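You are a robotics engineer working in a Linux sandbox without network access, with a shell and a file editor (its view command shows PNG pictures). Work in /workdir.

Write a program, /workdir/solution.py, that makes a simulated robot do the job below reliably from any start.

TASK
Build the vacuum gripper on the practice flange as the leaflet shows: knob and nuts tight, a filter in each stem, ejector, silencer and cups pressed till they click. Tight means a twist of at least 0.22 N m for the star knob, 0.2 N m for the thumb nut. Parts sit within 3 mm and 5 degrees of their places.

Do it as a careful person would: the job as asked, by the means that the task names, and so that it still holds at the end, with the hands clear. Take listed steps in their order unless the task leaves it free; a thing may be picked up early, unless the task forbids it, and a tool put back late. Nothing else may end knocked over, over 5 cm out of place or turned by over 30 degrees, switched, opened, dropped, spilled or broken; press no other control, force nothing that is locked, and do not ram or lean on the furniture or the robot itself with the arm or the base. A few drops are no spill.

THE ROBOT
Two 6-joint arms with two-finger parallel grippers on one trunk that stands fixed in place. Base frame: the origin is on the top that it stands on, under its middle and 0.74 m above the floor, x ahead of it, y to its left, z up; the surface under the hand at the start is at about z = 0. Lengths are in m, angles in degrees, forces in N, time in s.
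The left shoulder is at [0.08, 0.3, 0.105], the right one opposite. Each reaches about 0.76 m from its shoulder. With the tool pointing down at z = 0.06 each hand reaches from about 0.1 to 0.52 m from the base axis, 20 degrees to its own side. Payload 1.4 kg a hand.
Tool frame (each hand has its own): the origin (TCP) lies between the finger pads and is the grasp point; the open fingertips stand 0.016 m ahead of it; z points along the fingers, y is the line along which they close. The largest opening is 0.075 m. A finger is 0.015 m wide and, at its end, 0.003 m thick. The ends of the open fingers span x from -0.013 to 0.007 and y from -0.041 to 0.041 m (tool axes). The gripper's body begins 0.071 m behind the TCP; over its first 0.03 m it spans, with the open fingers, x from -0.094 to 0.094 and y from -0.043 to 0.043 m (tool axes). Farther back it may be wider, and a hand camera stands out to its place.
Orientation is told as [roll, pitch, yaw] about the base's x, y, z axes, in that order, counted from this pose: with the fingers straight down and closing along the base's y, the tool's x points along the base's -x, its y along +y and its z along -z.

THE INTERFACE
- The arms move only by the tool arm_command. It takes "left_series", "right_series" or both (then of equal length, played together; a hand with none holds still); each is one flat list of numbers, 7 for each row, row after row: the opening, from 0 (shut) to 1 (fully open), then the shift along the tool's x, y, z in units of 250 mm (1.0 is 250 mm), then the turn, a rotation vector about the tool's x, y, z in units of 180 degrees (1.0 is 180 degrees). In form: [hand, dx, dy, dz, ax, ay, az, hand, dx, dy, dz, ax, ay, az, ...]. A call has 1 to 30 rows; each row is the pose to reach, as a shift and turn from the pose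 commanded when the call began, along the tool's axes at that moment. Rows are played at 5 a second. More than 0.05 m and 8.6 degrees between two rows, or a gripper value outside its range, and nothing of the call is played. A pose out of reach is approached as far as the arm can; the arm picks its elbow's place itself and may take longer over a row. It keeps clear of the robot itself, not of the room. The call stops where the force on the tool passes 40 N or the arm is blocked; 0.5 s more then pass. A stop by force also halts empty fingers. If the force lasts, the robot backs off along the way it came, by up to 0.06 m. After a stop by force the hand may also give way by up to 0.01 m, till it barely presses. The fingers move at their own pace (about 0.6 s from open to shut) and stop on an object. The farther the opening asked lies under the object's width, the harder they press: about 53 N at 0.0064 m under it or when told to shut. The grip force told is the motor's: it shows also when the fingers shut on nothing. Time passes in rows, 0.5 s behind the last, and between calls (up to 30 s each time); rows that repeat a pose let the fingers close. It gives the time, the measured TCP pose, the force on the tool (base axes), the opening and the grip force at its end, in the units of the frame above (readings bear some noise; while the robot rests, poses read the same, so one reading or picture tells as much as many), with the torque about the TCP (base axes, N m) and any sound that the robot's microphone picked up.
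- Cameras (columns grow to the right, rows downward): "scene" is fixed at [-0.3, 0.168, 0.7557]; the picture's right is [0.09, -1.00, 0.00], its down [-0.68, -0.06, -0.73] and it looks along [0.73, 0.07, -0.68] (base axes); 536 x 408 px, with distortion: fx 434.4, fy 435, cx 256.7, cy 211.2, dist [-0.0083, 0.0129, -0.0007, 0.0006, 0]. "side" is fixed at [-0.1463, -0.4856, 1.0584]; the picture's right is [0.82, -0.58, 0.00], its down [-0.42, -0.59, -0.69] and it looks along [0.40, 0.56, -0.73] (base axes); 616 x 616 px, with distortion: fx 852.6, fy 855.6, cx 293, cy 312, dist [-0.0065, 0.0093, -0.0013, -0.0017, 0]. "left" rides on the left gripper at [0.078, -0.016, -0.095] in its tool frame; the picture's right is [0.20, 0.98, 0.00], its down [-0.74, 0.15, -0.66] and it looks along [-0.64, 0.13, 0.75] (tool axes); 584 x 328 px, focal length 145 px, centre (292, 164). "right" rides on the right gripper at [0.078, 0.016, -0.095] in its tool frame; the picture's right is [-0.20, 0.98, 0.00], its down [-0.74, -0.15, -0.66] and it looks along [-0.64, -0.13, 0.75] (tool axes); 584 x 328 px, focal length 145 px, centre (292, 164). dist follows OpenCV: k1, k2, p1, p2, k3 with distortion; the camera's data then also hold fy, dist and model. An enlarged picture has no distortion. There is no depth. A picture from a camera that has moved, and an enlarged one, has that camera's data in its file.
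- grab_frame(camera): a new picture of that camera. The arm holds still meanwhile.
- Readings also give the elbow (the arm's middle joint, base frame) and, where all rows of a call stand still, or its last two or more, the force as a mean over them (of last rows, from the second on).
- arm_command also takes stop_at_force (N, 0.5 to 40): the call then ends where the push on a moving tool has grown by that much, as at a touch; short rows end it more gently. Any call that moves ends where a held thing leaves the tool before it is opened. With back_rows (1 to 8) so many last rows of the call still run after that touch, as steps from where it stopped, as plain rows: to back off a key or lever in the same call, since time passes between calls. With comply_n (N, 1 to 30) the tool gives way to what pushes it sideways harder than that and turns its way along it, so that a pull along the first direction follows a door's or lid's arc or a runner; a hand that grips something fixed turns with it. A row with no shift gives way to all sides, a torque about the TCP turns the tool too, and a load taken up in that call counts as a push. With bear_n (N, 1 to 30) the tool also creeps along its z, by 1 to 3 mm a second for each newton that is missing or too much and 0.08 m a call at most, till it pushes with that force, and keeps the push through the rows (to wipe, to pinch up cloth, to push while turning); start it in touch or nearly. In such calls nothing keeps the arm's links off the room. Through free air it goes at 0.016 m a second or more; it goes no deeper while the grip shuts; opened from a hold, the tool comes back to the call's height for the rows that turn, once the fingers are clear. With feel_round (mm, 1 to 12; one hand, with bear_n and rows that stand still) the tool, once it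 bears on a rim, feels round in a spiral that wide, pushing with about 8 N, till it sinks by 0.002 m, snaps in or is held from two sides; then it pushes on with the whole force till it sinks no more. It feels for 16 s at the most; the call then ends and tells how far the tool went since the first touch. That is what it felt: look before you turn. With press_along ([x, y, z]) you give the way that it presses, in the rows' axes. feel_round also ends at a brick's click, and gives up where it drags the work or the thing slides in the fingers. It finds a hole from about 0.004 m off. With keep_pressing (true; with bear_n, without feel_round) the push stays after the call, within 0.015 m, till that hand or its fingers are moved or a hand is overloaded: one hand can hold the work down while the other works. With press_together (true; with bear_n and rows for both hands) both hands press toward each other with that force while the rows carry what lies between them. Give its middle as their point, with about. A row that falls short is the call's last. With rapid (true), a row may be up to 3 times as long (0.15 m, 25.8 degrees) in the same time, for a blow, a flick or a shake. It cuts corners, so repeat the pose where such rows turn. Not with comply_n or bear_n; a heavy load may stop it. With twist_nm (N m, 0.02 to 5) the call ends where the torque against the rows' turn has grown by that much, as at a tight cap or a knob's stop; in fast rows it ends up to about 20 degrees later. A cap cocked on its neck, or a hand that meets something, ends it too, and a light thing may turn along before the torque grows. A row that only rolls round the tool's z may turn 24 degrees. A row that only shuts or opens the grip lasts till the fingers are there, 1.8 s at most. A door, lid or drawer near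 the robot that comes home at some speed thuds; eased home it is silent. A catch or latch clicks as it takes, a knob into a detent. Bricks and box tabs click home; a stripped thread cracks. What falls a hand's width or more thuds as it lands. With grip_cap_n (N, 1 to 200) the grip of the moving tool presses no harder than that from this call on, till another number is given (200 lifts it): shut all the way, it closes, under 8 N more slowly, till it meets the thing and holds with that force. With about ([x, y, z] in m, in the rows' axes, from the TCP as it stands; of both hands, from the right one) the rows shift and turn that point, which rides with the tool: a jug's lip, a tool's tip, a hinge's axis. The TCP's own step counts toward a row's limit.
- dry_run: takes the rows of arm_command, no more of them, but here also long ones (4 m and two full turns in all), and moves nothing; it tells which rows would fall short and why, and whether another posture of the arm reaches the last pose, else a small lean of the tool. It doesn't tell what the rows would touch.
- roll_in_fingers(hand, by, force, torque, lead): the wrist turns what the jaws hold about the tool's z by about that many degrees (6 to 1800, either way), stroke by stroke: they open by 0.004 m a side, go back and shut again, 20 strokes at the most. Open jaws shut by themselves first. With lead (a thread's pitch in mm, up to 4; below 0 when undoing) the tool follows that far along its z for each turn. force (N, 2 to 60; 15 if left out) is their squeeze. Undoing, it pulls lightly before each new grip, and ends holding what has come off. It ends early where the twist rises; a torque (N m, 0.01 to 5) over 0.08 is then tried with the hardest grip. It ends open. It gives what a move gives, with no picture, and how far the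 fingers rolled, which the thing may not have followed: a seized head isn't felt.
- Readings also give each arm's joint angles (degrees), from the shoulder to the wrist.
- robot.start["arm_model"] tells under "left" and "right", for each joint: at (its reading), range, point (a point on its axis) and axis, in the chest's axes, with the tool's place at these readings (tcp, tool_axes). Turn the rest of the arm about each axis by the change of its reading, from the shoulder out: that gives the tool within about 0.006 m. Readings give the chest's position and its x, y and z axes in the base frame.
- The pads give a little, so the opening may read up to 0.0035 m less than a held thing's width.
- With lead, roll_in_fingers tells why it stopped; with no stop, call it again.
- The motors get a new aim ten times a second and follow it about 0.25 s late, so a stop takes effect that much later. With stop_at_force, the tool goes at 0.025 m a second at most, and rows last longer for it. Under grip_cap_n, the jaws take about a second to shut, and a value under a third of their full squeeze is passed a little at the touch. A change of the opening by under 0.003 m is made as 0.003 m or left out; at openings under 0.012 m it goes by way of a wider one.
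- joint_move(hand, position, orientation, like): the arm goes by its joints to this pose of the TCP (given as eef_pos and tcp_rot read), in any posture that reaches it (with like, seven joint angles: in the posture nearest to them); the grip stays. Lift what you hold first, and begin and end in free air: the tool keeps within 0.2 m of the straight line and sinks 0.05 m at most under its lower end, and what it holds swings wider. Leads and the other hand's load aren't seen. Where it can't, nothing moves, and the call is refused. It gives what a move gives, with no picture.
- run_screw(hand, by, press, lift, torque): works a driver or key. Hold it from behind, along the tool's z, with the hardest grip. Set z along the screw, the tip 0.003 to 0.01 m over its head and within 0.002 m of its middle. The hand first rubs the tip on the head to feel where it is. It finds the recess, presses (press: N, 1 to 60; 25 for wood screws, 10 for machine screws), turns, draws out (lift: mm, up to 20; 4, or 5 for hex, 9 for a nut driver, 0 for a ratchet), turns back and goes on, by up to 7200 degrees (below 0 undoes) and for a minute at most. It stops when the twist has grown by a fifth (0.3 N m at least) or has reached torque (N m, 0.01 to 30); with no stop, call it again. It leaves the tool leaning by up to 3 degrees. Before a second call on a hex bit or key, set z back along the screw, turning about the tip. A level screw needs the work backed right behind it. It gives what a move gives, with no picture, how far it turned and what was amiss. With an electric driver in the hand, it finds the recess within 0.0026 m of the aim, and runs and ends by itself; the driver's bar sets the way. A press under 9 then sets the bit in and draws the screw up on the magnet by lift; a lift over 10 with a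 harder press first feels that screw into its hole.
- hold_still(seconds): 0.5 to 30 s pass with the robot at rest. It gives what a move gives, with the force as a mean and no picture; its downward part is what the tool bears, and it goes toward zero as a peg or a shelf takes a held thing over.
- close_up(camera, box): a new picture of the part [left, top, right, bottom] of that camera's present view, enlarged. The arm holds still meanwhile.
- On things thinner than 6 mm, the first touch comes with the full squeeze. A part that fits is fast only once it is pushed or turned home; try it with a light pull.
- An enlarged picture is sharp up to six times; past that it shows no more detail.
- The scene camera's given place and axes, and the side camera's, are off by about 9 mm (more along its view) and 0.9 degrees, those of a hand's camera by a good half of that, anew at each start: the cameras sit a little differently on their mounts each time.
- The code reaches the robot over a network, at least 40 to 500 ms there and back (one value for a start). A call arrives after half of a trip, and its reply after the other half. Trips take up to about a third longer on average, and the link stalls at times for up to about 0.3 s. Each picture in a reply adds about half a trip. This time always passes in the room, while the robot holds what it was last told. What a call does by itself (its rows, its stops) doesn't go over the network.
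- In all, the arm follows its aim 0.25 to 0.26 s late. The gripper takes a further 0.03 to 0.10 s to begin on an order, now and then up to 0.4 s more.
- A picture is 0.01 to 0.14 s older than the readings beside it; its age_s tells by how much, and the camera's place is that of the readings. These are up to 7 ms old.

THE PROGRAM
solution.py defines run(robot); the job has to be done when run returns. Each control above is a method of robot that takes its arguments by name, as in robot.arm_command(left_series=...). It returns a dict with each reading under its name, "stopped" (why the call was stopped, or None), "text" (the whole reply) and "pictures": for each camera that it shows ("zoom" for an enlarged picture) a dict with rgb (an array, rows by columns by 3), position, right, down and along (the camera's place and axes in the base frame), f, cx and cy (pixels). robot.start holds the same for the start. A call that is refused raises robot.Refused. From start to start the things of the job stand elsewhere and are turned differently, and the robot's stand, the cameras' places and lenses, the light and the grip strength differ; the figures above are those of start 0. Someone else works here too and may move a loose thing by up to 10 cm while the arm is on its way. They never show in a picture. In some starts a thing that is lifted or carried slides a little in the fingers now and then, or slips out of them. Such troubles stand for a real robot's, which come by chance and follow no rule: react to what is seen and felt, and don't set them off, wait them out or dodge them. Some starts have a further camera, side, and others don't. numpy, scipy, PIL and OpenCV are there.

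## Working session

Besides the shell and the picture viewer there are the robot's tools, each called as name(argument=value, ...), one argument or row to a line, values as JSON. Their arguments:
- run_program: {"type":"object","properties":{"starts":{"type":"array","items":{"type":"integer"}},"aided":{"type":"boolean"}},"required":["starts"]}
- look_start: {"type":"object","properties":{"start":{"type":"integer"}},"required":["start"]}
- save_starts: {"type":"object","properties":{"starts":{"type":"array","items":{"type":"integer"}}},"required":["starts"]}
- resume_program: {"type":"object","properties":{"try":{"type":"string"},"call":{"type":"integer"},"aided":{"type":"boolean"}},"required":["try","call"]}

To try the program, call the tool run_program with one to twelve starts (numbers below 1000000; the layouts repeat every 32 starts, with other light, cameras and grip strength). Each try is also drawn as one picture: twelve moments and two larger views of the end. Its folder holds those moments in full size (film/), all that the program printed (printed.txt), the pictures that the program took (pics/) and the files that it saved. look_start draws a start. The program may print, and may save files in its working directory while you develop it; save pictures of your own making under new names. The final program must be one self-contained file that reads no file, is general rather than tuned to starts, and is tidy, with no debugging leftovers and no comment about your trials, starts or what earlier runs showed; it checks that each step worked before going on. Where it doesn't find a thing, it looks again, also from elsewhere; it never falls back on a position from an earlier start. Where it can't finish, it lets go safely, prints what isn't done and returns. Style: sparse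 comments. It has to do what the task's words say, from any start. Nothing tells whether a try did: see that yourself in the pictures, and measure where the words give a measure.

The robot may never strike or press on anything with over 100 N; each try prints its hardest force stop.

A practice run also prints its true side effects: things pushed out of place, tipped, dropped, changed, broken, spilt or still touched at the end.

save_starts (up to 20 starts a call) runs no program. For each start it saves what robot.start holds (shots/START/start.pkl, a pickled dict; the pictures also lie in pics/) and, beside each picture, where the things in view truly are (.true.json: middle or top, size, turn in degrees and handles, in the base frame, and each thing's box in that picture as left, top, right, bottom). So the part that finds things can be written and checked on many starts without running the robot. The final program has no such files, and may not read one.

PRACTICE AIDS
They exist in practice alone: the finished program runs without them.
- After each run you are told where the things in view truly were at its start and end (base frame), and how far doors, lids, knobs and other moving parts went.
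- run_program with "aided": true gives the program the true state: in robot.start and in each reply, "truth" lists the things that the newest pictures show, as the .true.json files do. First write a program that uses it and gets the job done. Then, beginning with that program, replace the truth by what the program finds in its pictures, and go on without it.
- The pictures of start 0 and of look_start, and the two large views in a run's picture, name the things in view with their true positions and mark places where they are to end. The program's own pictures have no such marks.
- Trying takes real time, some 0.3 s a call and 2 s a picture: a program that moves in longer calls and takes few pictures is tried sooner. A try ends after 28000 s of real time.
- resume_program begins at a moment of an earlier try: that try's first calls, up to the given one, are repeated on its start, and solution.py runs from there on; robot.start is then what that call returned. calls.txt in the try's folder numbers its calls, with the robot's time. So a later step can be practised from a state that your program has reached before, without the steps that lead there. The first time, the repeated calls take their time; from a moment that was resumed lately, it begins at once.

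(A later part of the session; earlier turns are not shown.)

```bash
cd /workdir; cat src/kin.py src/shapes.py src/dbg.py
```

```text
import collections
import contextlib
import itertools
import math

import cv2
import numpy as np
from scipy.spatial.transform import Rotation

DOWN = np.diag([-1.0, 1.0, -1.0])
UP = np.array([0.0, 0.0, 1.0])


class Trouble(Exception):
    pass


# ---------------------------------------------------------------- poses and the arm's geometry

def rot(v):
    return cv2.Rodrigues(np.array(v, float))[0]


def rotvec(R):
    return Rotation.from_matrix(R).as_rotvec()


def rx(a):
    c, s = math.cos(a), math.sin(a)
    return np.array([[1, 0, 0], [0, c, -s], [0, s, c]])


def ry(a):
    c, s = math.cos(a), math.sin(a)
    return np.array([[c, 0, s], [0, 1, 0], [-s, 0, c]])


def rz(a):
    c, s = math.cos(a), math.sin(a)
    return np.array([[c, -s, 0], [s, c, 0], [0, 0, 1]])


def pose(p=(0, 0, 0), R=None):
    T = np.eye(4)
    T[:3, 3] = p
    if R is not None:
        T[:3, :3] = R
    return T


def inv(T):
    return pose(-T[:3, :3].T @ T[:3, 3], T[:3, :3].T)


def apply(T, P):
    return np.asarray(P, float) @ T[:3, :3].T + T[:3, 3]


def unit(v):
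    return np.asarray(v, float) / np.linalg.norm(v)


def wrap(a):
    return (a + math.pi) % (2 * math.pi) - math.pi


def rpy_to_R(rpy):
    return Rotation.from_euler('xyz', rpy, degrees=True).as_matrix() @ DOWN


def yaw_of(T):
    return math.atan2(T[1, 0], T[0, 0])


def lean_of(T):
    return math.acos(max(-1.0, min(1.0, T[2, 2])))


def raised(T, height):
    return pose(T[:3, 3] + height * UP, T[:3, :3])


def nudged(T, x, pivot=None):
    """A pose shifted by x[:3] and turned by x[3:] about the pivot, both in base axes."""
    pivot = T[:3, 3] if pivot is None else pivot
    R = rot(x[3:6])
    return pose(pivot + x[:3] + R @ (T[:3, 3] - pivot), R @ T[:3, :3])


def gap(A, B):
    return np.r_[B[:3, 3] - A[:3, 3], rotvec(B[:3, :3] @ A[:3, :3].T)]


def between(A, B, share):
    return nudged(A, share * gap(A, B))


def tool_axes(heading, tilt):
    """Fingers closing level, leaning by tilt from straight down toward the heading."""
    return rz(heading) @ ry(-tilt) @ DOWN


# Joint vector: turn, shoulder, elbow, wrist pitch, wrist yaw, roll; radians, the same sense on both arms.
SIDE = {'left': 1, 'right': -1}
UPPER, FORE, FORE_BEND = 0.264, 0.25224, math.atan2(0.06, 0.245)
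WRIST, HAND, CRANK = 0.074, 0.1663, 0.044
LOW = np.radians([-148, -88, 16, -88, -88, -118])
HIGH = np.radians([148, 118, 175, 88, 88, 118])


def foot(hand):
    return np.array([0.06, 0.3 * SIDE[hand], 0.105])


def joints_of(hand, angles):
    a, s = np.radians(angles), SIDE[hand]
    return np.array([-s * a[0], a[1], a[3], a[4], s * (a[5] - math.pi / 2), s * a[6]])


def chain(hand, q):
    """Points on the six joint axes, the axes, and the tool's pose."""
    R1 = rz(q[0])
    shoulder = foot(hand) + 0.02 * R1[:, 0]
    elbow = shoulder + UPPER * (R1 @ ry(q[1]))[:, 2]
    wrist = elbow + FORE * (R1 @ ry(q[1] + q[2] - FORE_BEND))[:, 2]
    R4 = R1 @ ry(q[1] + q[2] + q[3])
    cross = wrist + WRIST * R4[:, 2]
    R5 = R4 @ rx(-q[4])
    R6 = R5 @ rz(-q[5])
    T = pose(cross + R6 @ [CRANK, 0, HAND], R6)
    points = np.array([foot(hand), shoulder, elbow, wrist, cross, cross])
    axes = np.array([UP, R1[:, 1], R1[:, 1], R1[:, 1], -R4[:, 0], -R5[:, 2]])
    return points, axes, T


def forward(hand, q):
    return chain(hand, q)[2]


def inverse(hand, T):
    """Joint vector for a tool pose (limits unchecked), or None if it lies too far."""
    R = T[:3, :3]
    c = T[:3, 3] - R @ [CRANK, 0, HAND] - foot(hand)
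    q0 = math.atan2(c[1], c[0])
    L = rz(-q0) @ R
    q4 = math.asin(max(-1.0, min(1.0, L[1, 2])))
    pitch = math.atan2(L[0, 2], L[2, 2]) % (2 * math.pi)
    E = (ry(pitch) @ rx(-q4)).T @ L
    q5 = -math.atan2(E[1, 0], E[0, 0])
    r = math.hypot(c[0], c[1]) - 0.02 - WRIST * math.sin(pitch)
    h = c[2] - WRIST * math.cos(pitch)
    cos = (r * r + h * h - UPPER ** 2 - FORE ** 2) / (2 * UPPER * FORE)
    if abs(cos) > 1:
        return None
    bend = math.acos(cos)
    q1 = math.atan2(r, h) - math.atan2(FORE * math.sin(bend), UPPER + FORE * math.cos(bend))
    q2 = bend + FORE_BEND
    return np.array([q0, q1, q2, pitch - q1 - q2, q4, q5])


# ---------------------------------------------------------------- shapes of the parts (mm in, metres kept)

MM = 0.001
STEP = 1.6 * MM


def circle(x, y, z, r, step=STEP):
    a = np.linspace(0, 2 * math.pi, max(20, int(2 * math.pi * r / step)), endpoint=False)
    c, s = np.cos(a), np.sin(a)
    return np.stack([x + r * c, y + r * s, z + 0 * a], 1), np.stack([-s, c, 0 * a], 1)


def segment(a, b, step=STEP):
    a, b = np.asarray(a, float), np.asarray(b, float)
    n = max(1, int(np.linalg.norm(b - a) / step))
    return a + np.outer((np.arange(n) + 0.5) / n, b - a), np.tile(unit(b - a), (n, 1))


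def joined(curves):
    return tuple(np.concatenate(column) for column in zip(*curves))


class Round:
    """An upright turned piece, given as (radius, height) pairs from below."""

    def __init__(self, cue, profile, at=(0, 0)):
        self.cue = cue
        self.r, self.z = np.array(profile, float).T * MM
        self.x, self.y = np.array(at, float) * MM
        self.z0, self.z1 = self.z[0], self.z[-1]
        self.centre = np.array([self.x, self.y, (self.z0 + self.z1) / 2])
        self.corner = self.r.max()
        self.half = np.full(2, self.corner)
        self.size = math.hypot(self.corner, (self.z1 - self.z0) / 2)
        self.rims = [circle(self.x, self.y, z, r) for r, z in zip(self.r, self.z)]
        self.outline = joined(self.rims)

    def inside(self, P):
        return np.hypot(P[..., 0] - self.x, P[..., 1] - self.y) < np.interp(P[..., 2], self.z, self.r)

    def edges(self, eye):
        curves = list(self.rims)
        away, bearing = math.hypot(eye[0] - self.x, eye[1] - self.y), math.atan2(eye[1] - self.y, eye[0] - self.x)
        for r0, z0, r1, z1 in zip(self.r, self.z, self.r[1:], self.z[1:]):
            reach = r0 + (r1 - r0) * (eye[2] - z0) / (z1 - z0)
            if z1 - z0 > 2.5 * MM and abs(reach) < away:
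                for sign in (-1, 1):
                    a = bearing + sign * math.acos(reach / away)
                    c, s = math.cos(a), math.sin(a)
                    curves.append(segment([self.x + r0 * c, self.y + r0 * s, z0], [self.x + r1 * c, self.y + r1 * s, z1]))
        return joined(curves)


class Slab:
    """A level plate with rounded corners."""

    def __init__(self, cue, length, width, z0, z1, corner=0.0, at=(0, 0), step=2.5):
        self.cue = cue
        self.half = np.array([length, width]) * MM / 2
        self.z0, self.z1, self.corner = z0 * MM, z1 * MM, corner * MM
        self.centre = np.array([*at, (z0 + z1) / 2]) * MM
        self.size = math.hypot(*self.half, (self.z1 - self.z0) / 2)
        (a, b), (c, d) = self.half, self.half - self.corner
        curves = []
        for z in (self.z0, self.z1):
            for s in (-1, 1):
                curves += [segment([-c, s * b, z], [c, s * b, z], step * MM), segment([s * a, -d, z], [s * a, d, z], step * MM)]
            if corner > 2:
                P, T = circle(0, 0, z, self.corner)
                curves.append((P + np.sign(P) * [c, d, 0], T))
        P, T = joined(curves)
        self.outline = P + [*self.centre[:2], 0], T

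    def inside(self, P):
        d = np.maximum(np.abs(P[..., :2] - self.centre[:2]) - self.half + self.corner, 0)
        return np.hypot(d[..., 0], d[..., 1]) <= self.corner

    def edges(self, eye):
        return self.outline


class Wedge:
    """A piece of oblong section, given as rows (z, x0, x1, y0, y1)."""

    def __init__(self, cue, rows):
        self.cue = cue
        self.z, *self.sides = np.array(rows, float).T * MM
        self.z0, self.z1 = self.z[0], self.z[-1]
        x0, x1, y0, y1 = self.sides
        ribs = np.array([np.stack([x, y, self.z], 1) for x, y in ((x0, y0), (x1, y0), (x1, y1), (x0, y1))])
        self.centre = (ribs.min((0, 1)) + ribs.max((0, 1))) / 2
        self.size = np.linalg.norm(ribs - self.centre, axis=2).max()
        self.outline = joined([segment(a, b, MM) for rib in ribs for a, b in zip(rib, rib[1:])]
                              + [segment(ribs[k - 1, -1], ribs[k, -1], 0.3 * MM) for k in range(4)])

    def inside(self, P):
        x0, x1, y0, y1 = (np.interp(P[..., 2], self.z, side) for side in self.sides)
        return (P[..., 0] > x0) & (P[..., 0] < x1) & (P[..., 1] > y0) & (P[..., 1] < y1)

    def edges(self, eye):
        return self.outline


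class Shape:
    """Solid pieces, and marks: level circles (cue of their inside, x, y, z, radius)."""

    def __init__(self, solids, marks=()):
        self.solids = solids
        self.bottom, self.top = min(s.z0 for s in solids), max(s.z1 for s in solids)
        self.points = np.vstack([s.outline[0][::5] for s in solids])
        self.radius = np.hypot(self.points[:, 0], self.points[:, 1]).max()
        self.marks = []
        for cue, *place in marks:
            x, y, z, r = np.array(place, float) * MM
            P, T = circle(x, y, z, r)
            self.marks.append((cue, P, T, np.cross(T, UP)))


CORNERS = [(i, j) for i in (-1, 1) for j in (-1, 1)]
STEM_AT, STUD_AT, PORT_AT = (87, 50), 87, 45
FLANGE_TOP, FRAME_THICK, COLLAR, KEEPER_THICK, TRAY_TOP, REST_TOP = 42, 16, 4, 8, 14, 12

FINGER = [(-68, -94, 6.5, 2.5, 25), (-50, -94, 6.5, 2.5, 23), (-38, -58.5, 6.5, 2.1, 16.2), (-17.6, -35.5, 6.5, 0.75, 7.5),
          (12, -7.4, 6.5, -0.1, 2.05), (13, -6.4, 5.5, -0.1, 1.9)]


def finger(sign):
    rows = [(z, x0, x1, *sorted((sign * y0, sign * y1))) for z, x0, x1, y0, y1 in FINGER]
    return Shape([Wedge(None, rows[:3]), Wedge('dark', rows[2:4]), Wedge('dark', rows[3:])])


# Each part's origin is the middle of the face that it rests on once built in.
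SHAPES = {
    'finger+': finger(1), 'finger-': finger(-1),
    'palm': Shape([Slab(None, 106, 92, -89, -61, 0, (-44, 0)), Round(None, [(29, -165), (29, -89)], (-44, 0))]),
    'flange': Shape(
        [Slab('dark', 129.4, 99.5, 0, 7.8), Round('light', [(34, 7.8), (34, 20.6), (28, 31)]),
         Round('any', [(31.5, 34.3), (31.5, 42)]), Round('any', [(4, 42), (4, 71.4), (3.2, 72.2)]),
         Round('any', [(3, 42), (3, 52), (1.5, 54)], (0, -16))],
        [('light', 54.2 * i, 39.2 * j, 10.2, 4.4) for i, j in CORNERS] + [('any', 0, 0, 42, 31.5)]),
    'frame': Shape(
        [Slab('blue', 150, 48, 0, 16)] + [Slab('blue', 34, 136, 0, 16, 8, (s * STUD_AT, 0)) for s in (-1, 1)]
        + [Round('any', [(3, 16), (3, 39.2), (2.3, 40)], (s * STUD_AT, 0)) for s in (-1, 1)],
        [('hole', i * STEM_AT[0], j * STEM_AT[1], 16, 8.2) for i, j in CORNERS]
        + [('yellow', -PORT_AT, 0, 16.1, 13), ('blue', -PORT_AT, 0, 16.1, 6.2), ('red', PORT_AT, 0, 16.1, 15),
           ('blue', PORT_AT, 0, 16.1, 8.2), ('hole', 0, 0, 16, 4.3), ('hole', 0, -16, 16, 3.3)]),
    'keeper': Shape([Slab('dark', 33.8, 135.7, 0, 8, 6)], [('any', 0, s * STEM_AT[1], 8, 11.4) for s in (-1, 1)] + [('hole', 0, 0, 8, 3.3)]),
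    'tray': Shape([Slab('wood', 240, 100, 0, 14, step=4)]),
    'plinth': Shape([Slab(None, 74, 204, 0, 12, step=10)]),
    'leaflet': Shape([Slab(None, 428, 305, -200, 0, step=50)]),
    'wall': Shape([Slab(None, 3000, 200, 0, 1200, step=200)]),
    'stem': Shape([Round(None, [(8, -10), (8, 0)]), Round('any', [(14, 0), (14, 4)]), Round('any', [(11, 4), (11, 38.8), (9.9, 40)])],
                  [('hole', 0, 0, 39.3, 6.35), ('any', 0, 0, 4, 14)]),
    'filter': Shape([Round('white', [(6, 0), (6, 23.4), (5.3, 24)])]),
    'silencer': Shape([Round(None, [(6, -10), (6, 0)]), Round('yellow', [(9, 0), (9, 29.8), (7, 32)])]),
    'ejector': Shape([Round(None, [(8, -10), (8, 0)]), Round('red', [(11, 0), (11, 29.3), (9, 31.5)]),
                      Round('dark', [(6.4, 31.5), (6.4, 36.8), (5.4, 37.8)])]),
    'knob': Shape([Round('dark', [(10, 0), (10, 6)]), Round('dark', [(17.1, 6), (17.1, 16)])], [('hole', 0, 0, 16, 4.3)]),
    'nut': Shape([Round('yellow', [(8.1, 0), (8.1, 6)]), Round('yellow', [(12.1, 6), (12.6, 7), (12.6, 15), (12.1, 16)])], [('hole', 0, 0, 16, 3.3)]),
    'cup': Shape([Round('green', [(14.9, 0), (14.9, 12), (19, 16.5), (20, 18.5), (19.8, 20.5), (13.5, 26.5), (21.5, 34.5), (21.5, 35)])]),
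}


import pickle, sys, types, os, time, traceback
np.set_printoptions(precision=2, suppress=True, linewidth=250)
LOG, NOTES, KEEP = [], None, True


def note(*a):
    print(f'[{SPY.n} {SPY.clock:.0f}]', *a, file=NOTES, flush=True)


class Spy:
    def __init__(self, robot):
        self.robot, self.n, self.start, self.Refused, self.truth, self.clock = robot, 0, robot.start, robot.Refused, {}, 0
        self.text = open('texts.txt', 'w')

    def __getattr__(self, name):
        def call(**a):
            r = getattr(self.robot, name)(**a)
            self.n += 1
            self.clock = r.get('clock', self.clock)
            if KEEP:
                slim = {k: v for k, v in r.items() if k != 'pictures'}
                slim['pictures'] = {c: dict(p, rgb=cv2.imencode('.png', p['rgb'])[1]) for c, p in (r.get('pictures') or {}).items()}
                LOG.append((self.n, name, a, slim))
            if r.get('truth'): self.truth = r['truth']
            lines = [l for l in r['text'].split('\n') if not l.startswith(('left_', 'right_', 'chest', 'clock', 'truth', 'left joints', 'right joints'))]
            print(self.n, r.get('clock'), name, {k: v for k, v in a.items() if 'series' not in k}, r['stopped'], ' | '.join(lines)[:600], file=self.text, flush=True)
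            if r.get('heard') or r['stopped']: note('HEARD' if r.get('heard') else 'STOP', r.get('heard'), r['stopped'])
            return r
        return call


class Dump(pickle.Pickler):
    def persistent_id(self, o):
        if isinstance(o, Spy): return ('spy', '')
        if isinstance(o, Shape): return ('shape', [k for k, v in SHAPES.items() if v is o][0])
        if isinstance(o, type) and globals().get(o.__name__) is o: return ('class', o.__name__)


class Load(pickle.Unpickler):
    def persistent_load(self, p):
        return SPY if p[0] == 'spy' else SHAPES[p[1]] if p[0] == 'shape' else globals()[p[1]]


def checkpoint(builder, seat):
    if seat.done: return
    for c in builder.cell.belief.nodes:
        if isinstance(c, Camera): c.lens.rgb = c.lens.image = c.lens.blocked = None; c.lens.slopes = {}
    if KEEP:
        with open(f'ck_{SPY.n}.pkl', 'wb') as f: Dump(f).dump(builder)
    note('=====', seat.kind, builder.seats.index(seat), 'real %.0f' % (time.time() - T0), 'cpu %.0f' % time.process_time())


def restore(run, n):
    SPY.n = n
    return Load(open(f'/workdir/runs/{run}/ck_{n}.pkl', 'rb')).load()


def draw(fit, things):
    name = ' '.join(f'{t.kind[:4]}{int(s * 100)}/{n}' for t, s, n in zip(things, fit.support, fit.count) if n >= 12)
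    note('   look', fit.view.camera.name, name, 'x2 %.0f' % (fit.x @ fit.x), '' if fit.sound() else 'UNSOUND')
    if not KEEP: return
    os.makedirs('fits', exist_ok=True)
    im = cv2.resize(fit.view.rgb[:, :, ::-1].copy(), None, fx=1.5, fy=1.5, interpolation=cv2.INTER_CUBIC)
    uv = fit.samples()[0]
    found = getattr(fit, 'found', [])
    for u, f in zip(uv, found if len(found) == len(uv) else np.zeros(len(uv), bool)):
        cv2.circle(im, tuple(int(x) for x in np.round(((u + 0.5) * 1.5 - 0.5) * 16)), 10, (0, 255, 255) if f else (255, 0, 255), -1, cv2.LINE_AA, 4)
    cv2.putText(im, f'{SPY.n} {name}', (4, 16), 0, 0.5, (0, 0, 255), 1)
    k = 0
    while os.path.exists(f'fits/{SPY.n:04d}_{k}.jpg'): k += 1
    cv2.imwrite(f'fits/{SPY.n:04d}_{k}.jpg', im)


def show(T):
    return f'{np.round(T[:3, 3] * 1e3, 1)} {np.round(np.degrees(Rotation.from_matrix(T[:3, :3]).as_euler("xyz")), 1)}'


main = run


def run(robot):
    global SPY, NOTES, T0
    NOTES, SPY, T0 = open('notes.txt', 'w'), Spy(robot), time.time()
    try:
        main(SPY)
    except Exception:
        print(traceback.format_exc()[-1500:])
    finally:
        pickle.dump(LOG, open('log.pkl', 'wb'))
        print('calls', SPY.n, 'real', round(time.time() - T0), 'cpu', round(time.process_time()))
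```

```bash
cd /workdir; cat src/vision.py src/world.py
```

```text
# ---------------------------------------------------------------- fitting shapes to pictures

# Weights on red, green and blue under which a thing reads higher than what lies around it; the colours come first,
# and the last two may read higher or lower.
CUES = {'blue': (-1, 0, 1), 'green': (-0.5, 1, -0.5), 'yellow': (0.5, 0.5, -1), 'wood': (1.2, 0, -1.2), 'red': (1, -1, 0),
        'dark': (-0.33, -0.33, -0.33), 'hole': (-0.4, -0.4, -0.6), 'light': (0.33, 0.33, 0.33), 'white': (0.2, 0.2, 0.8),
        'any': (0.33, 0.33, 0.33)}
CUE_NAMES = list(CUES)
DARK, WHITE, ANY = (CUE_NAMES.index(name) for name in ('dark', 'white', 'any'))


class Body:
    """A shape at a pose."""

    def __init__(self, kind, T):
        self.kind, self.T, self.shape = kind, T, SHAPES[kind]

    def pieces(self):
        return [apply(self.T, s.outline[0]) for s in self.shape.solids]


def table_white(rgb):
    px = rgb.reshape(-1, 3)[::7].astype(float)
    level = px.mean(1)
    px = px[(np.ptp(px, axis=1) < 0.25 * level) & (level > 0.55 * np.percentile(level, 90))]
    return np.median(px, axis=0)


class View:
    def __init__(self, picture, white=None):
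        self.rgb = picture['rgb']
        self.h, self.w = self.rgb.shape[:2]
        self.f = np.array([picture['f'], picture.get('fy') or picture['f']], float)
        self.c = np.array([picture['cx'], picture['cy']], float) - 0.5
        dist = picture.get('dist')
        if dist is not None and np.any(dist):
            K = np.array([[self.f[0], 0, self.c[0]], [0, self.f[1], self.c[1]], [0, 0, 1]])
            self.rgb = cv2.undistort(self.rgb, K, np.array(dist, float))
        u, _, v = np.linalg.svd(np.array([picture['right'], picture['down'], picture['along']], float).T)
        self.T = pose(picture['position'], u @ v)
        self.white = table_white(self.rgb) if white is None else white
        self.image = (self.rgb / self.white).astype(np.float32)
        self.blocked = np.zeros((self.h, self.w), bool)
        self.slopes = {}

    def pixels(self, C):
        return C[..., :2] / np.maximum(C[..., 2:], 1e-3) * self.f + self.c

    def project(self, P):
        return self.pixels(apply(inv(self.T), P))

    def rays(self, uv):
        d = (np.asarray(uv, float) - self.c) / self.f
        return np.concatenate([d, np.ones_like(d[..., :1])], -1) @ self.T[:3, :3].T

    def on_level(self, uv, z):
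        d = self.rays(uv)
        return self.T[:3, 3] + d * ((z - self.T[2, 3]) / np.minimum(d[..., 2:], -1e-3))

    def free(self, uv, margin=2):
        u, v = uv[..., 0], uv[..., 1]
        ok = (u > margin) & (v > margin) & (u < self.w - 1 - margin) & (v < self.h - 1 - margin)
        return ok & ~self.blocked[np.clip(v, 0, self.h - 1).astype(int), np.clip(u, 0, self.w - 1).astype(int)]

    def outlines(self, groups):
        """A mask of the convex outlines of groups of points."""
        mask, back = np.zeros((self.h, self.w), np.uint8), inv(self.T)
        for points in groups:
            C = apply(back, points)
            C = C[C[:, 2] > 0.02]
            if len(C) > 2:
                cv2.fillConvexPoly(mask, cv2.convexHull(np.clip(self.pixels(C), -3e4, 3e4).round().astype(np.int32)), 1)
        return mask > 0

    def slope(self, cue, blur):
        """Gradient of a cue, scaled so that a sharp step reads as its height."""
        if (cue, blur) not in self.slopes:
            g = cv2.GaussianBlur(self.image @ np.float32(CUES[CUE_NAMES[cue]]), (0, 0), blur)
            k = 2.5 * math.hypot(blur, 1.0) / 8
            self.slopes[cue, blur] = np.dstack([cv2.Sobel(g, -1, 1, 0), cv2.Sobel(g, -1, 0, 1)]) * k
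        return self.slopes[cue, blur]

    def falls(self, uv, normal, cues, blur):
        """How much each sample's cue falls along its normal; uv is samples by trials by 2."""
        out = np.zeros(uv.shape[:2], np.float32)
        for cue in np.unique(cues):
            pick = cues == cue
            g = cv2.remap(self.slope(cue, blur), uv[pick].astype(np.float32), None, cv2.INTER_LINEAR)
            n = normal[pick][:, None, :].astype(np.float32)
            along = -(g[..., 0] * n[..., 0] + g[..., 1] * n[..., 1])
            across = np.abs(g[..., 0] * n[..., 1] - g[..., 1] * n[..., 0])
            out[pick] = np.maximum((np.abs(along) if cue >= WHITE else along) - 0.7 * across, 0)
        return out


def first_hits(things, eye, dirs):
    """For rays eye + t * dirs: t of the first solid met, and a number for its thing and cue."""
    depth, owner = np.full(len(dirs), np.inf), np.full(len(dirs), -1)
    steps = np.linspace(0.002, 0.998, 24)
    for k, thing in enumerate(things):
        back = inv(thing.T)
        e, D = apply(back, eye), dirs @ back[:3, :3].T
        dd = (D * D).sum(1)
        for solid in thing.shape.solids:
            mid = D @ (solid.centre - e) / dd
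            half = solid.size ** 2 - ((e + D * mid[:, None] - solid.centre) ** 2).sum(1)
            near = np.flatnonzero((half > 0) & (mid > 0))
            if not len(near):
                continue
            d, half, mid = D[near], np.sqrt(half[near] / dd[near]), mid[near]
            dz = np.where(np.abs(d[:, 2]) < 1e-6, 1e-6, d[:, 2])
            ta, tb = (solid.z0 - e[2]) / dz, (solid.z1 - e[2]) / dz
            lo, hi = np.maximum(np.minimum(ta, tb), mid - half), np.minimum(np.maximum(ta, tb), mid + half)
            t = lo[:, None] + (hi - lo)[:, None] * steps
            t = np.where(solid.inside(e + d[:, None] * t[..., None]) & (hi > lo)[:, None], t, np.inf).min(1)
            nearer = t < depth[near]
            depth[near[nearer]] = t[nearer]
            owner[near[nearer]] = 16 * k + (CUE_NAMES.index(solid.cue) if solid.cue else 15)
    return depth, owner


def visible_edges(view, thing, scene, most=500):
    """The thing's edges that the view shows: points in its own frame, outward normals in the picture, cues."""
    things = [thing] + [t for t in scene if t is not thing]
    eye, to_camera = view.T[:3, 3], inv(view.T) @ thing.T
    own_eye = apply(inv(thing.T), eye)
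    parts = [(s.cue, *s.edges(own_eye), None) for s in thing.shape.solids if s.cue] + thing.shape.marks
    P, T = joined([p[1:3] for p in parts])
    cues = np.concatenate([np.full(len(p[1]), CUE_NAMES.index(p[0])) for p in parts])
    out = np.concatenate([np.zeros_like(p[1]) if p[3] is None else p[3] for p in parts])
    C = apply(to_camera, P)
    uv = view.pixels(C)
    keep = (C[:, 2] > 0.02) & view.free(uv)
    P, T, cues, out, C, uv = (a[keep] for a in (P, T, cues, out, C, uv))
    if not len(P):
        return P, uv, cues
    along = view.pixels(apply(to_camera, P + 1e-4 * T)) - uv
    normal = along[:, ::-1] * [1, -1] / (np.linalg.norm(along, axis=1, keepdims=True) + 1e-9)
    side = normal * (0.45 * MM * view.f[0] / C[:, 2:])
    depth, owner = first_hits(things, eye, view.rays(np.concatenate([uv - side, uv + side])))
    depth, owner = depth.reshape(2, -1), owner.reshape(2, -1)
    is_mark = out.any(1)
    mine = owner == cues
    grain = 5 * MM * C[:, 2] / np.linalg.norm(C, axis=1)
    behind = np.where(mine[0], depth[1], depth[0]) > C[:, 2] - 0.3 * grain
    front = np.where(mine[0], depth[0], depth[1]) > C[:, 2] - 2 * grain
    beyond = np.where(mine[0], owner[1], owner[0])
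    beyond = np.where(beyond < 0, 15, beyond % 16)
    outline = (mine[0] != mine[1]) & behind & front & ((beyond != cues) | (cues == ANY))
    keep = np.where(is_mark, (depth.min(0) > C[:, 2] - 0.5 * grain) & (own_eye[2] > P[:, 2]), outline)
    outward = ((view.pixels(apply(to_camera, P + 1e-4 * out)) - uv) * normal).sum(1) > 0
    borrow = ~is_mark & np.isin(cues, (DARK, WHITE)) & (beyond < DARK)
    normal = normal * np.where(np.where(is_mark, outward, mine[0]) != borrow, 1, -1)[:, None]
    cues = np.where(borrow, beyond, cues)
    keep = np.flatnonzero(keep)
    if len(keep) > most:
        keep = keep[np.linspace(0, len(keep) - 1, most).astype(int)]
    return P[keep], normal[keep], cues[keep]


def pixel_motion(view, P):
    """Pixels of world points and their change with the points' places."""
    C = apply(inv(view.T), P)
    A = np.zeros((len(P), 2, 3))
    A[:, 0, 0], A[:, 1, 1] = view.f[0] / C[:, 2], view.f[1] / C[:, 2]
    A[:, :, 2] = -view.f * C[:, :2] / C[:, 2:] ** 2
    return view.pixels(C), A @ view.T[:3, :3].T


def twist_motion(A, arms):
    return np.concatenate([A, np.cross(arms[:, None, :], A)], 2)


def strength(fall):
    fall = np.maximum(fall - 0.02, 0)
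    return fall / (fall + 0.08)


def search(view, uv, normal, cues, J, trials=1500):
    """The change x (unit normal prior) whose pixel shifts J x put the most samples on edges."""
    rng = np.random.default_rng(0)
    if len(uv) > 260:
        pick = np.linspace(0, len(uv) - 1, 260).astype(int)
        uv, normal, cues, J = uv[pick], normal[pick], cues[pick], J[pick]
    _, gain, axes = np.linalg.svd(J.reshape(-1, J.shape[2]) / math.sqrt(len(J)), full_matrices=False)
    X = rng.normal(size=(trials, len(gain))) * np.where(np.arange(len(gain)) < 2, 1.3, 0.8) @ axes
    X[0] = 0
    blur = min([b for b in (1, 1.5, 2, 3, 4, 6) if b > gain[0] / 8] + [8])
    while True:
        moved = uv[:, None] + np.moveaxis(J @ X.T, 2, 1)
        score = strength(view.falls(moved, normal, cues, blur)).mean(0) - 0.004 * (X * X).sum(1)
        best = X[np.argsort(-score)[:12]]
        if blur == 1 and len(X) < trials:
            return best[0]
        scatter = np.minimum(1.0 * blur / np.maximum(gain, 1e-6), 0.5)
        X = np.repeat(best, 40, 0) + (rng.normal(size=(480, len(gain))) * scatter) @ axes
        X[::40] = best
        blur = max([b for b in (1.5, 2, 3, 4, 6) if b < 0.7 * blur] + [1])


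def settle(view, uv, normal, cues, J, x, pulls):
    """Robust least squares from the change x on: the new x, its covariance, and which samples lie on edges."""
    offsets = np.arange(-5, 5.01, 0.5)
    fall = view.falls(uv[:, None] + normal[:, None] * offsets[:, None], normal, cues, 1)
    a, b, c = fall[:, :-2], fall[:, 1:-1], fall[:, 2:]
    peak = np.where((b >= a) & (b > c) & (b > 0.35 * fall.max(1, keepdims=True)), strength(b), 0)
    where = offsets[1:-1] + 0.25 * (a - c) / np.minimum(a - 2 * b + c, -1e-6)
    N = (normal[:, :, None] * J).sum(1)
    share = min(1.0, 60 / len(uv))
    step = np.zeros(len(x))
    rows = np.arange(len(uv))
    for width in (2.5, 2.0, 1.5, 1.2, 1.0, 1.0):
        like = peak / (1 + ((where - (N @ step)[:, None]) / width) ** 2) ** 2
        k = like.argmax(1)
        weight, target = like[rows, k] * pulls, np.where(like[rows, k] > 0, where[rows, k], 0)
        H = N.T @ (N * (weight * share / 0.5 ** 2)[:, None]) + np.eye(len(x))
        step = np.linalg.solve(H, N.T @ (weight * share / 0.5 ** 2 * target) - x)
    found = (peak[rows, k] > 0.25) & (np.abs(target - N @ step) < 1.5)
    return x + step, np.linalg.inv(H), found


class Fit:
    """Moves bodies by spread @ x (six rows each: shift and turn; x is unit normal) till their edges meet the picture's.
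    A body's support is the share of its visible edges that were found; bodies with little support don't pull."""

    def __init__(self, view, bodies, spread, others=(), wide=True):
        self.view, self.bodies, scene = view, bodies, list(bodies) + list(others)
        self.spreads = spread.reshape(len(bodies), 6, -1)
        self.starts = [b.T for b in bodies]
        self.x, self.cov = np.zeros(spread.shape[1]), np.eye(spread.shape[1])
        self.support, self.count = np.zeros(len(bodies)), np.zeros(len(bodies), int)
        pulls = np.ones(len(bodies))
        for turn in range(3):
            if turn < 2:
                self.edges = [visible_edges(view, b, scene) for b in bodies]
            uv, normal, cues, J, whose = self.samples()
            if len(uv) < 8:
                return
            if turn == 0 and wide:
                self.place(search(view, uv, normal, cues, J))
                continue
            x, self.cov, self.found = settle(view, uv, normal, cues, J, self.x, pulls[whose])
            self.place(x)
            self.count = np.bincount(whose, minlength=len(bodies))
            self.support = np.bincount(whose, self.found, len(bodies)) / np.maximum(self.count, 1)
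            pulls = self.support > 0.25

    def sound(self):
        pulls = self.support > 0.25
        found = self.support[pulls] @ self.count[pulls]
        return found >= max(20, 0.55 * self.count[pulls].sum(), 0.25 * self.count.sum())

    def place(self, x):
        self.x = x
        for body, start, spread in zip(self.bodies, self.starts, self.spreads):
            body.T = nudged(start, spread @ x)

    def samples(self):
        out = []
        for k, (body, spread, (P, normal, cues)) in enumerate(zip(self.bodies, self.spreads, self.edges)):
            P = apply(body.T, P)
            uv, A = pixel_motion(self.view, P)
            out.append((uv, normal, cues, twist_motion(A, P - body.T[:3, 3]) @ spread, np.full(len(P), k)))
        return joined(out)


def spread(xy=0.0, z=0.0, tilt=0.0, yaw=0.0):
    """Spread of a pose, from mm and degrees."""
    return np.diag([xy * MM, xy * MM, z * MM, *np.radians([tilt, tilt, yaw])])


# ---------------------------------------------------------------- one Kalman filter over arms, cameras and things

class Node:
    """A pose, local to a parent's; its six error terms are a shift and a turn in the parent's axes."""
    size = 6

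    def __init__(self, local, parent=None):
        self.local, self.parent = local, parent

    @property
    def T(self):
        return self.local if self.parent is None else self.parent.T @ self.local

    @property
    def p(self):
        return self.T[:3, 3]

    def motion(self, n, at):
        """Shift (of the point at) and turn of this node for each term of the state."""
        J = np.zeros((6, n)) if self.parent is None else self.parent.motion(n, at)
        R = np.eye(3) if self.parent is None else self.parent.T[:3, :3]
        J[:, self.terms] = np.hstack([np.vstack([R, 0 * R]), turns(R.T, at - self.p)])
        return J

    def correct(self, x):
        self.local = nudged(self.local, x)


def turns(axes, arms):
    return np.hstack([np.cross(axes, arms), axes]).T


class Thing(Node):
    def __init__(self, kind, local, parent=None):
        super().__init__(local, parent)
        self.kind, self.shape = kind, SHAPES[kind]

    def body(self):
        return Body(self.kind, self.T)


class Camera(Node):
    def __init__(self, name, picture, parent=None):
        self.name, self.lens = name, View(picture)
        self.mount = self.lens.T if parent is None else inv(parent.read) @ self.lens.T
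        super().__init__(self.mount, parent)

    def box(self, points, most):
        """The part of the picture that holds the points, enlarged so many times at most."""
        lens = self.lens
        size = np.array([lens.w, lens.h])
        uv = np.clip(lens.pixels(apply(inv(self.T), points)), 0, size)
        extent = size * np.clip((np.ptp(uv, axis=0) / size).max(), 1 / most, 1)
        corner = np.clip((uv.min(0) + uv.max(0) - extent) / 2, 0, size - extent)
        return [int(round(v)) for v in (*corner, *(corner + extent))]


MID = np.radians([0, 45, 80, 45, 0, 0])
STRAIGHTEST = math.radians(30)
MASSES = np.array([[0, 0, 0, 0], [1, 0.8, 0.4, 0.7], [0, 1.4, 0.7, 1.2], [0, 0, 2.4, 4.2], [0, 0, 0, 10], [0, 0, 0, 0]])
WOBBLE = np.diag(spread(0.9, 0.8, 0.2, 0.2))


class Tool(Node):
    """The true tool pose. Terms: a shift that the joints make up, the base's lean, the joints' offsets,
    gains and sags, and a wobble that fades as the arm moves."""
    size = 30
    prior = np.concatenate([np.diag(spread(3.5, 3.5, 0.8, 0.6)), np.radians([1.0, 1.0, 1.2, 2.5, 1.8, 2]), np.full(6, 0.004),
                            np.radians([0, 0.7, 0.7, 0.7, 0.5, 0]), WOBBLE])

    def __init__(self, hand, read, q):
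        super().__init__(None)
        self.hand, self.values = hand, np.zeros(self.size)
        self.set_reading(read, q)

    def first_spread(self):
        """Whatever the joints' errors, the tool starts within millimetres of its reading."""
        S = np.diag(self.prior)
        S[:3, 3:24] -= self.own_motion(self.p)[:3, 3:24] * self.prior[3:24]
        return S

    def joint_terms(self, q):
        points, axes, T = chain(self.hand, q)
        J = turns(axes, T[:3, 3] - points)
        shift = np.linalg.solve(J.T @ J + 0.011 ** 2 * np.eye(6), J.T[:, :3])
        arms = MASSES @ np.vstack([points[2:5], apply(T, [-CRANK, 0, -0.1])]) - MASSES.sum(1)[:, None] * points
        sag = arms[:, 0] * axes[:, 1] - arms[:, 1] * axes[:, 0]
        return np.hstack([shift, np.zeros((6, 3)), np.eye(6), np.diag(q - MID), np.diag(sag)])

    def true_joints(self, q):
        return q + self.joint_terms(q) @ self.values[:24]

    def model(self, q):
        T = forward(self.hand, self.true_joints(q))
        return nudged(nudged(T, np.r_[0, 0, 0, self.values[3:6]], foot(self.hand)), self.values[24:])

    def set_reading(self, read, q):
        self.read, self.q = read, q
        self.local = self.model(q) @ inv(forward(self.hand, q)) @ read

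    def joints_for(self, T):
        """The joint readings at which the tool truly has this pose, or None."""
        goal = inverse(self.hand, nudged(nudged(T, -self.values[24:]), np.r_[0, 0, 0, -self.values[3:6]], foot(self.hand)))
        if goal is None or goal[2] < STRAIGHTEST:
            return None
        q = goal + max(0, 0.8 - goal[2]) * np.array([0, -0.5, 1, -0.5, 0, 0])
        for _ in range(12):
            miss = goal - self.true_joints(q)
            q = q + miss
            if np.abs(miss).max() < 3e-4:
                return q
        return None

    def own_motion(self, at):
        points, axes, _ = chain(self.hand, self.true_joints(self.q))
        J = turns(axes, at - points) @ self.joint_terms(self.q)
        J[:, 3:6] = turns(np.eye(3), at - foot(self.hand))
        return np.hstack([J, np.eye(6)[:, :3], turns(np.eye(3), at - self.p)])

    def motion(self, n, at):
        J = np.zeros((6, n))
        J[:, self.terms] = self.own_motion(at)
        return J

    def correct(self, x):
        self.values = self.values + x
        self.set_reading(self.read, self.q)


class Belief:
    def __init__(self):
        self.nodes, self.P = [], np.zeros((0, 0))

    def add(self, node, spread):
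        n = len(self.P)
        node.terms = slice(n, n + node.size)
        self.nodes.append(node)
        self.P = np.pad(self.P, (0, node.size))
        self.loosen(node, spread)
        return node

    def loosen(self, node, spread):
        self.P[node.terms, node.terms] += spread @ spread.T

    def remove(self, node):
        keep = np.r_[:node.terms.start, node.terms.stop:len(self.P)]
        self.P, self.nodes = self.P[np.ix_(keep, keep)], [n for n in self.nodes if n is not node]
        for later in self.nodes:
            if later.terms.start > node.terms.start:
                later.terms = slice(later.terms.start - node.size, later.terms.stop - node.size)

    def sighted(self, node, camera, oblong):
        """A new node on the table was placed by a camera's picture, so it shares that camera's errors."""
        J, sight = camera.motion(len(self.P), node.p), node.p - camera.p
        A = np.eye(len(self.P))
        A[node.terms] += np.vstack([J[:3] - np.outer(sight / sight[2], J[2]), 0 * J[:2], oblong * J[5]])
        self.P = A @ self.P @ A.T

    def attach(self, node, parent, local, spread):
        node.parent, node.local = parent, local
        self.P[node.terms], self.P[:, node.terms] = 0, 0
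        self.loosen(node, spread)

    def moved(self, tool, read, q):
        way = np.abs(q - tool.q) @ [0.45, 0.45, 0.35, 0.2, 0.15, 0.08]
        keep = math.exp(-way / 0.25 - 0.03 * min(1.0, way / 0.002))
        wobble = slice(tool.terms.stop - 6, tool.terms.stop)
        self.P[wobble] *= keep
        self.P[:, wobble] *= keep
        self.P[wobble, wobble] += np.diag((1 - keep ** 2) * WOBBLE ** 2)
        tool.values[-6:] *= keep
        tool.set_reading(read, q)

    def relative(self, node, other):
        n = len(self.P)
        return node.motion(n, node.p) - other.motion(n, node.p)

    def doubt(self, node, other):
        """How far, at one sigma, a node's place may be off as seen from another."""
        J = self.relative(node, other)[:3]
        return math.sqrt(np.linalg.eigvalsh(J @ self.P @ J.T)[-1])

    def fit(self, view, things, others, wide):
        """Fits things to a view within the present doubt; the result can then be accepted."""
        camera = view.camera
        view.T = camera.T
        J = np.vstack([self.relative(t, camera) for t in things])
        C = J @ self.P @ J.T
        for k, thing in enumerate(things):
            sight = np.r_[thing.p - camera.p, 0, 0, 0]
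            floor = spread(0.08, 0.08, 0.1, 0.05)
            C[6 * k:6 * k + 6, 6 * k:6 * k + 6] += floor @ floor + np.outer(sight, sight) * 0.002 ** 2
        root = np.linalg.cholesky(C)
        fit = Fit(view, [t.body() for t in things], root, others, wide)
        fit.gain = np.linalg.solve(root, J @ self.P).T
        return fit

    def accept(self, fit):
        x = fit.gain @ fit.x
        self.P = self.P - fit.gain @ (np.eye(len(fit.x)) - fit.cov) @ fit.gain.T
        for node in self.nodes:
            node.correct(x[node.terms])
```

```bash
cd /workdir; cat src/find.py; ls runs | tail -8; ls runs/039_start35
```

```text
# ---------------------------------------------------------------- finding things

# For each kind that stands on the table: how many there are, its colour, and the height (mm) at which its outline is sought.
STOCK = {'flange': (1, 'dark', 7), 'frame': (1, 'blue', 14), 'tray': (1, 'wood', 13), 'keeper': (2, 'dark', 14),
         'cup': (4, 'green', 20), 'knob': (1, 'dark', 11), 'nut': (2, 'yellow', 11)}
POCKETS = ([('stem', (48 * k - 96, 25, TRAY_TOP)) for k in range(4)] + [('filter', (48 * k - 96, -25, 4)) for k in range(4)]
           + [('silencer', (96, -25, TRAY_TOP)), ('ejector', (96, 25, TRAY_TOP))])
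RED_AT = {'frame': (PORT_AT, 0, FRAME_THICK), 'tray': (96, 25, 30)}
OBLONG = ('flange', 'frame', 'tray', 'keeper')

# Coloured patches on the leaflet, in mm from its middle.
PRINT = {'green': [(83, -80), (166, -80), (83, -131), (166, -131), (-40, -69), (-61, -86), (7, -88), (-11, -106), (-113, -64)],
         'blue': [(-77, 84), (-54, 76), (-31, 68), (110, -105), (136, -105)], 'dark': [(-183, 69), (-122, 62), (-150, 52), (55, 80)]}


def colour_map(view, colour):
    """From 1 where the picture has that colour to -1 where it hasn't."""
    image = cv2.GaussianBlur(view.image, (0, 0), 0.7)
    level = image.mean(2)
    r, g, b = np.moveaxis(image / (level[..., None] + 0.05), 2, 0)
    excess = {'blue': lambda: b - r - 0.5, 'green': lambda: g - (r + b) / 2 - 0.3, 'red': lambda: r - g - 0.8, 'wood': lambda: r - b - 0.25,
              'yellow': lambda: np.minimum((r + g) / 2 - b - 0.55, 0.8 - r + g),
              'dark': lambda: np.minimum(0.5 - level, 0.4 - np.abs(r - b) - np.abs(g - (r + b) / 2))}[colour]()
    return np.clip(excess / 0.1, -1, 1)


def sample(view, image, P):
    C = apply(inv(view.T), P)
    uv = np.where(C[..., 2:] > 0.03, view.pixels(C), -9).clip(-9, 9999).astype(np.float32)
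    return cv2.remap(image, uv, None, cv2.INTER_LINEAR)


def template(kind, yaw, pitch):
    """Weights that add up to 1/2 over a kind's coloured outline and to -1/2 over a ring round it."""
    shape = SHAPES[kind]
    n = int((shape.radius + 0.022) / pitch)
    P = np.dstack([*np.meshgrid(*[np.arange(-n, n + 1) * pitch] * 2), np.zeros((2 * n + 1,) * 2)]) @ rz(yaw)
    own, other = np.zeros((2, 2 * n + 1, 2 * n + 1), bool)
    for solid in shape.solids:
        mask = own if solid.cue == STOCK[kind][1] else other
        mask |= solid.inside(P + solid.centre[2] * UP)
    away = cv2.distanceTransform(np.uint8(~own), cv2.DIST_L2, 3) * pitch
    ring, own = (away > 0.008) & (away < 0.022), own & ~other
    return np.float32(own / own.sum() - ring / ring.sum()) / 2


def on_bench(flange, P):
    """Whether points lie where parts can stand, and not behind the leaflet with its pictures of them."""
    x, y, _ = np.moveaxis(apply(inv(flange.T), P), -1, 0)
    return (np.abs(x) < 0.65) & (y > -0.45) & (y < np.where(np.abs(x) < 0.24, 0.19, 0.3))


def candidates(cell, view, kind, most=4):
    """Poses at which the view seems to show a new thing of that kind, the likeliest first."""
    _, colour, height = STOCK[kind]
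    known = [t.body() for t in cell.things] + cell.hands()
    covered = cv2.dilate(np.uint8(view.outlines([p for b in known for p in b.pieces()]) | view.blocked), np.ones((3, 3)))
    pitch = max(0.003, SHAPES[kind].radius / 22)
    x, y = np.meshgrid(np.arange(-0.05, 1.05, pitch), np.arange(-0.85, 0.85, pitch))
    P = np.dstack([x, y, np.full_like(x, height * MM)])
    signs = sample(view, np.where(covered, np.float32(0), colour_map(view, colour)), P)
    signs *= view.T[2, 3] > 0.35 * np.linalg.norm(P - view.T[:3, 3], axis=2)
    yaws = np.radians(np.arange(0, 180, 7.5)) if kind in OBLONG else [0.0]
    scores = np.array([cv2.filter2D(signs, -1, template(kind, yaw, pitch), borderType=cv2.BORDER_CONSTANT) for yaw in yaws])
    score = scores.max(0)
    for flange in cell.all('flange'):
        score *= on_bench(flange, P)
    found, taken = [], [t.p for t in cell.all(kind)]
    while len(found) < most:
        for p in taken:
            score[np.hypot(x - p[0], y - p[1]) < max(0.035, 0.7 * SHAPES[kind].radius)] = 0
        k = np.unravel_index(score.argmax(), score.shape)
        if score[k] < (0.4 if kind == 'tray' else 0.5):
            break
        found.append(pose([x[k], y[k], 0], rz(yaws[scores[:, k[0], k[1]].argmax()])))
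        note('   candidate', kind, show(found[-1]), '%.2f' % score[k])
        taken = [P[k]]
    return found


def right_way(cell, view, kind, T):
    """Of a pose and its half turn: the flange faces the robot, and frame and tray have a red end."""
    def merit(T):
        if kind == 'flange':
            return T[:2, 1] @ T[:2, 3]
        patch = np.mgrid[-12:13:3, -12:13:3, 0:1][..., 0].T * MM + np.array(RED_AT[kind]) * MM
        return sample(view, red, apply(T, patch)).mean() + 0.05 * T[:3, 0] @ cell.all('flange')[0].T[:3, 0]
    red = colour_map(view, 'red')
    return max(T, T @ pose(R=rz(math.pi)), key=merit) if kind == 'flange' or kind in RED_AT else T


def confirm(cell, camera, kind, T):
    """Takes a thing in, if a close-up shows its edges."""
    view = cell.snap(camera, T[:3, 3], SHAPES[kind].radius + 0.025)
    T = right_way(cell, view, kind, T)
    if kind == 'keeper':
        thing = cell.add(kind, raised(T, REST_TOP * MM / 2), None, spread(4, 6, 2, 5))
    else:
        thing = cell.add(kind, T, None, spread(4, 0.2, 0.1, 5 * (kind in OBLONG)))
    cell.belief.sighted(thing, camera, kind in OBLONG)
    fit = cell.fit(view, [thing])
    draw(fit, [thing])
    if fit.support[0] < 0.6 or fit.count[0] < (150 if kind == 'flange' else 80 if kind in OBLONG else 50):
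        cell.forget(thing)
        return None
    cell.belief.accept(fit)
    return thing


def find_leaflet(view, flange):
    """How well the leaflet's print fits the view, and the pose in the flange's frame at which it does."""
    shifts = np.mgrid[-0.12:0.14:0.004, 0.2:0.34:0.004, 0:1].reshape(3, -1, 1).transpose(1, 2, 0)
    maps = {colour: cv2.GaussianBlur((colour_map(view, colour) + 1) / 2 * ~view.blocked, (0, 0), 1) for colour in PRINT}
    best = 0.0, None
    for yaw in np.radians(np.arange(-8, 9)):
        turned = pose(R=rz(yaw)) @ LEAFLET
        score = np.hstack([sample(view, maps[colour], apply(flange.T, shifts + apply(turned, np.pad(points, ((0, 0), (0, 1))) * MM)))
                           for colour, points in PRINT.items()]).mean(1)
        if score.max() > best[0]:
            best = score.max(), pose(shifts[score.argmax(), 0], rz(yaw))
    return best
038_start21
038_start3
038_start6
038_start9
039_start32
039_start35
039_start36
039_start42
calls.txt
ck_169.pkl
ck_192.pkl
ck_214.pkl
ck_237.pkl
ck_281.pkl
ck_308.pkl
ck_332.pkl
ck_38.pkl
ck_428.pkl
ck_62.pkl
ck_715.pkl
ck_745.pkl
film
film.png
fits
log.pkl
notes.txt
pics
printed.txt
solution.py
texts.txt
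```

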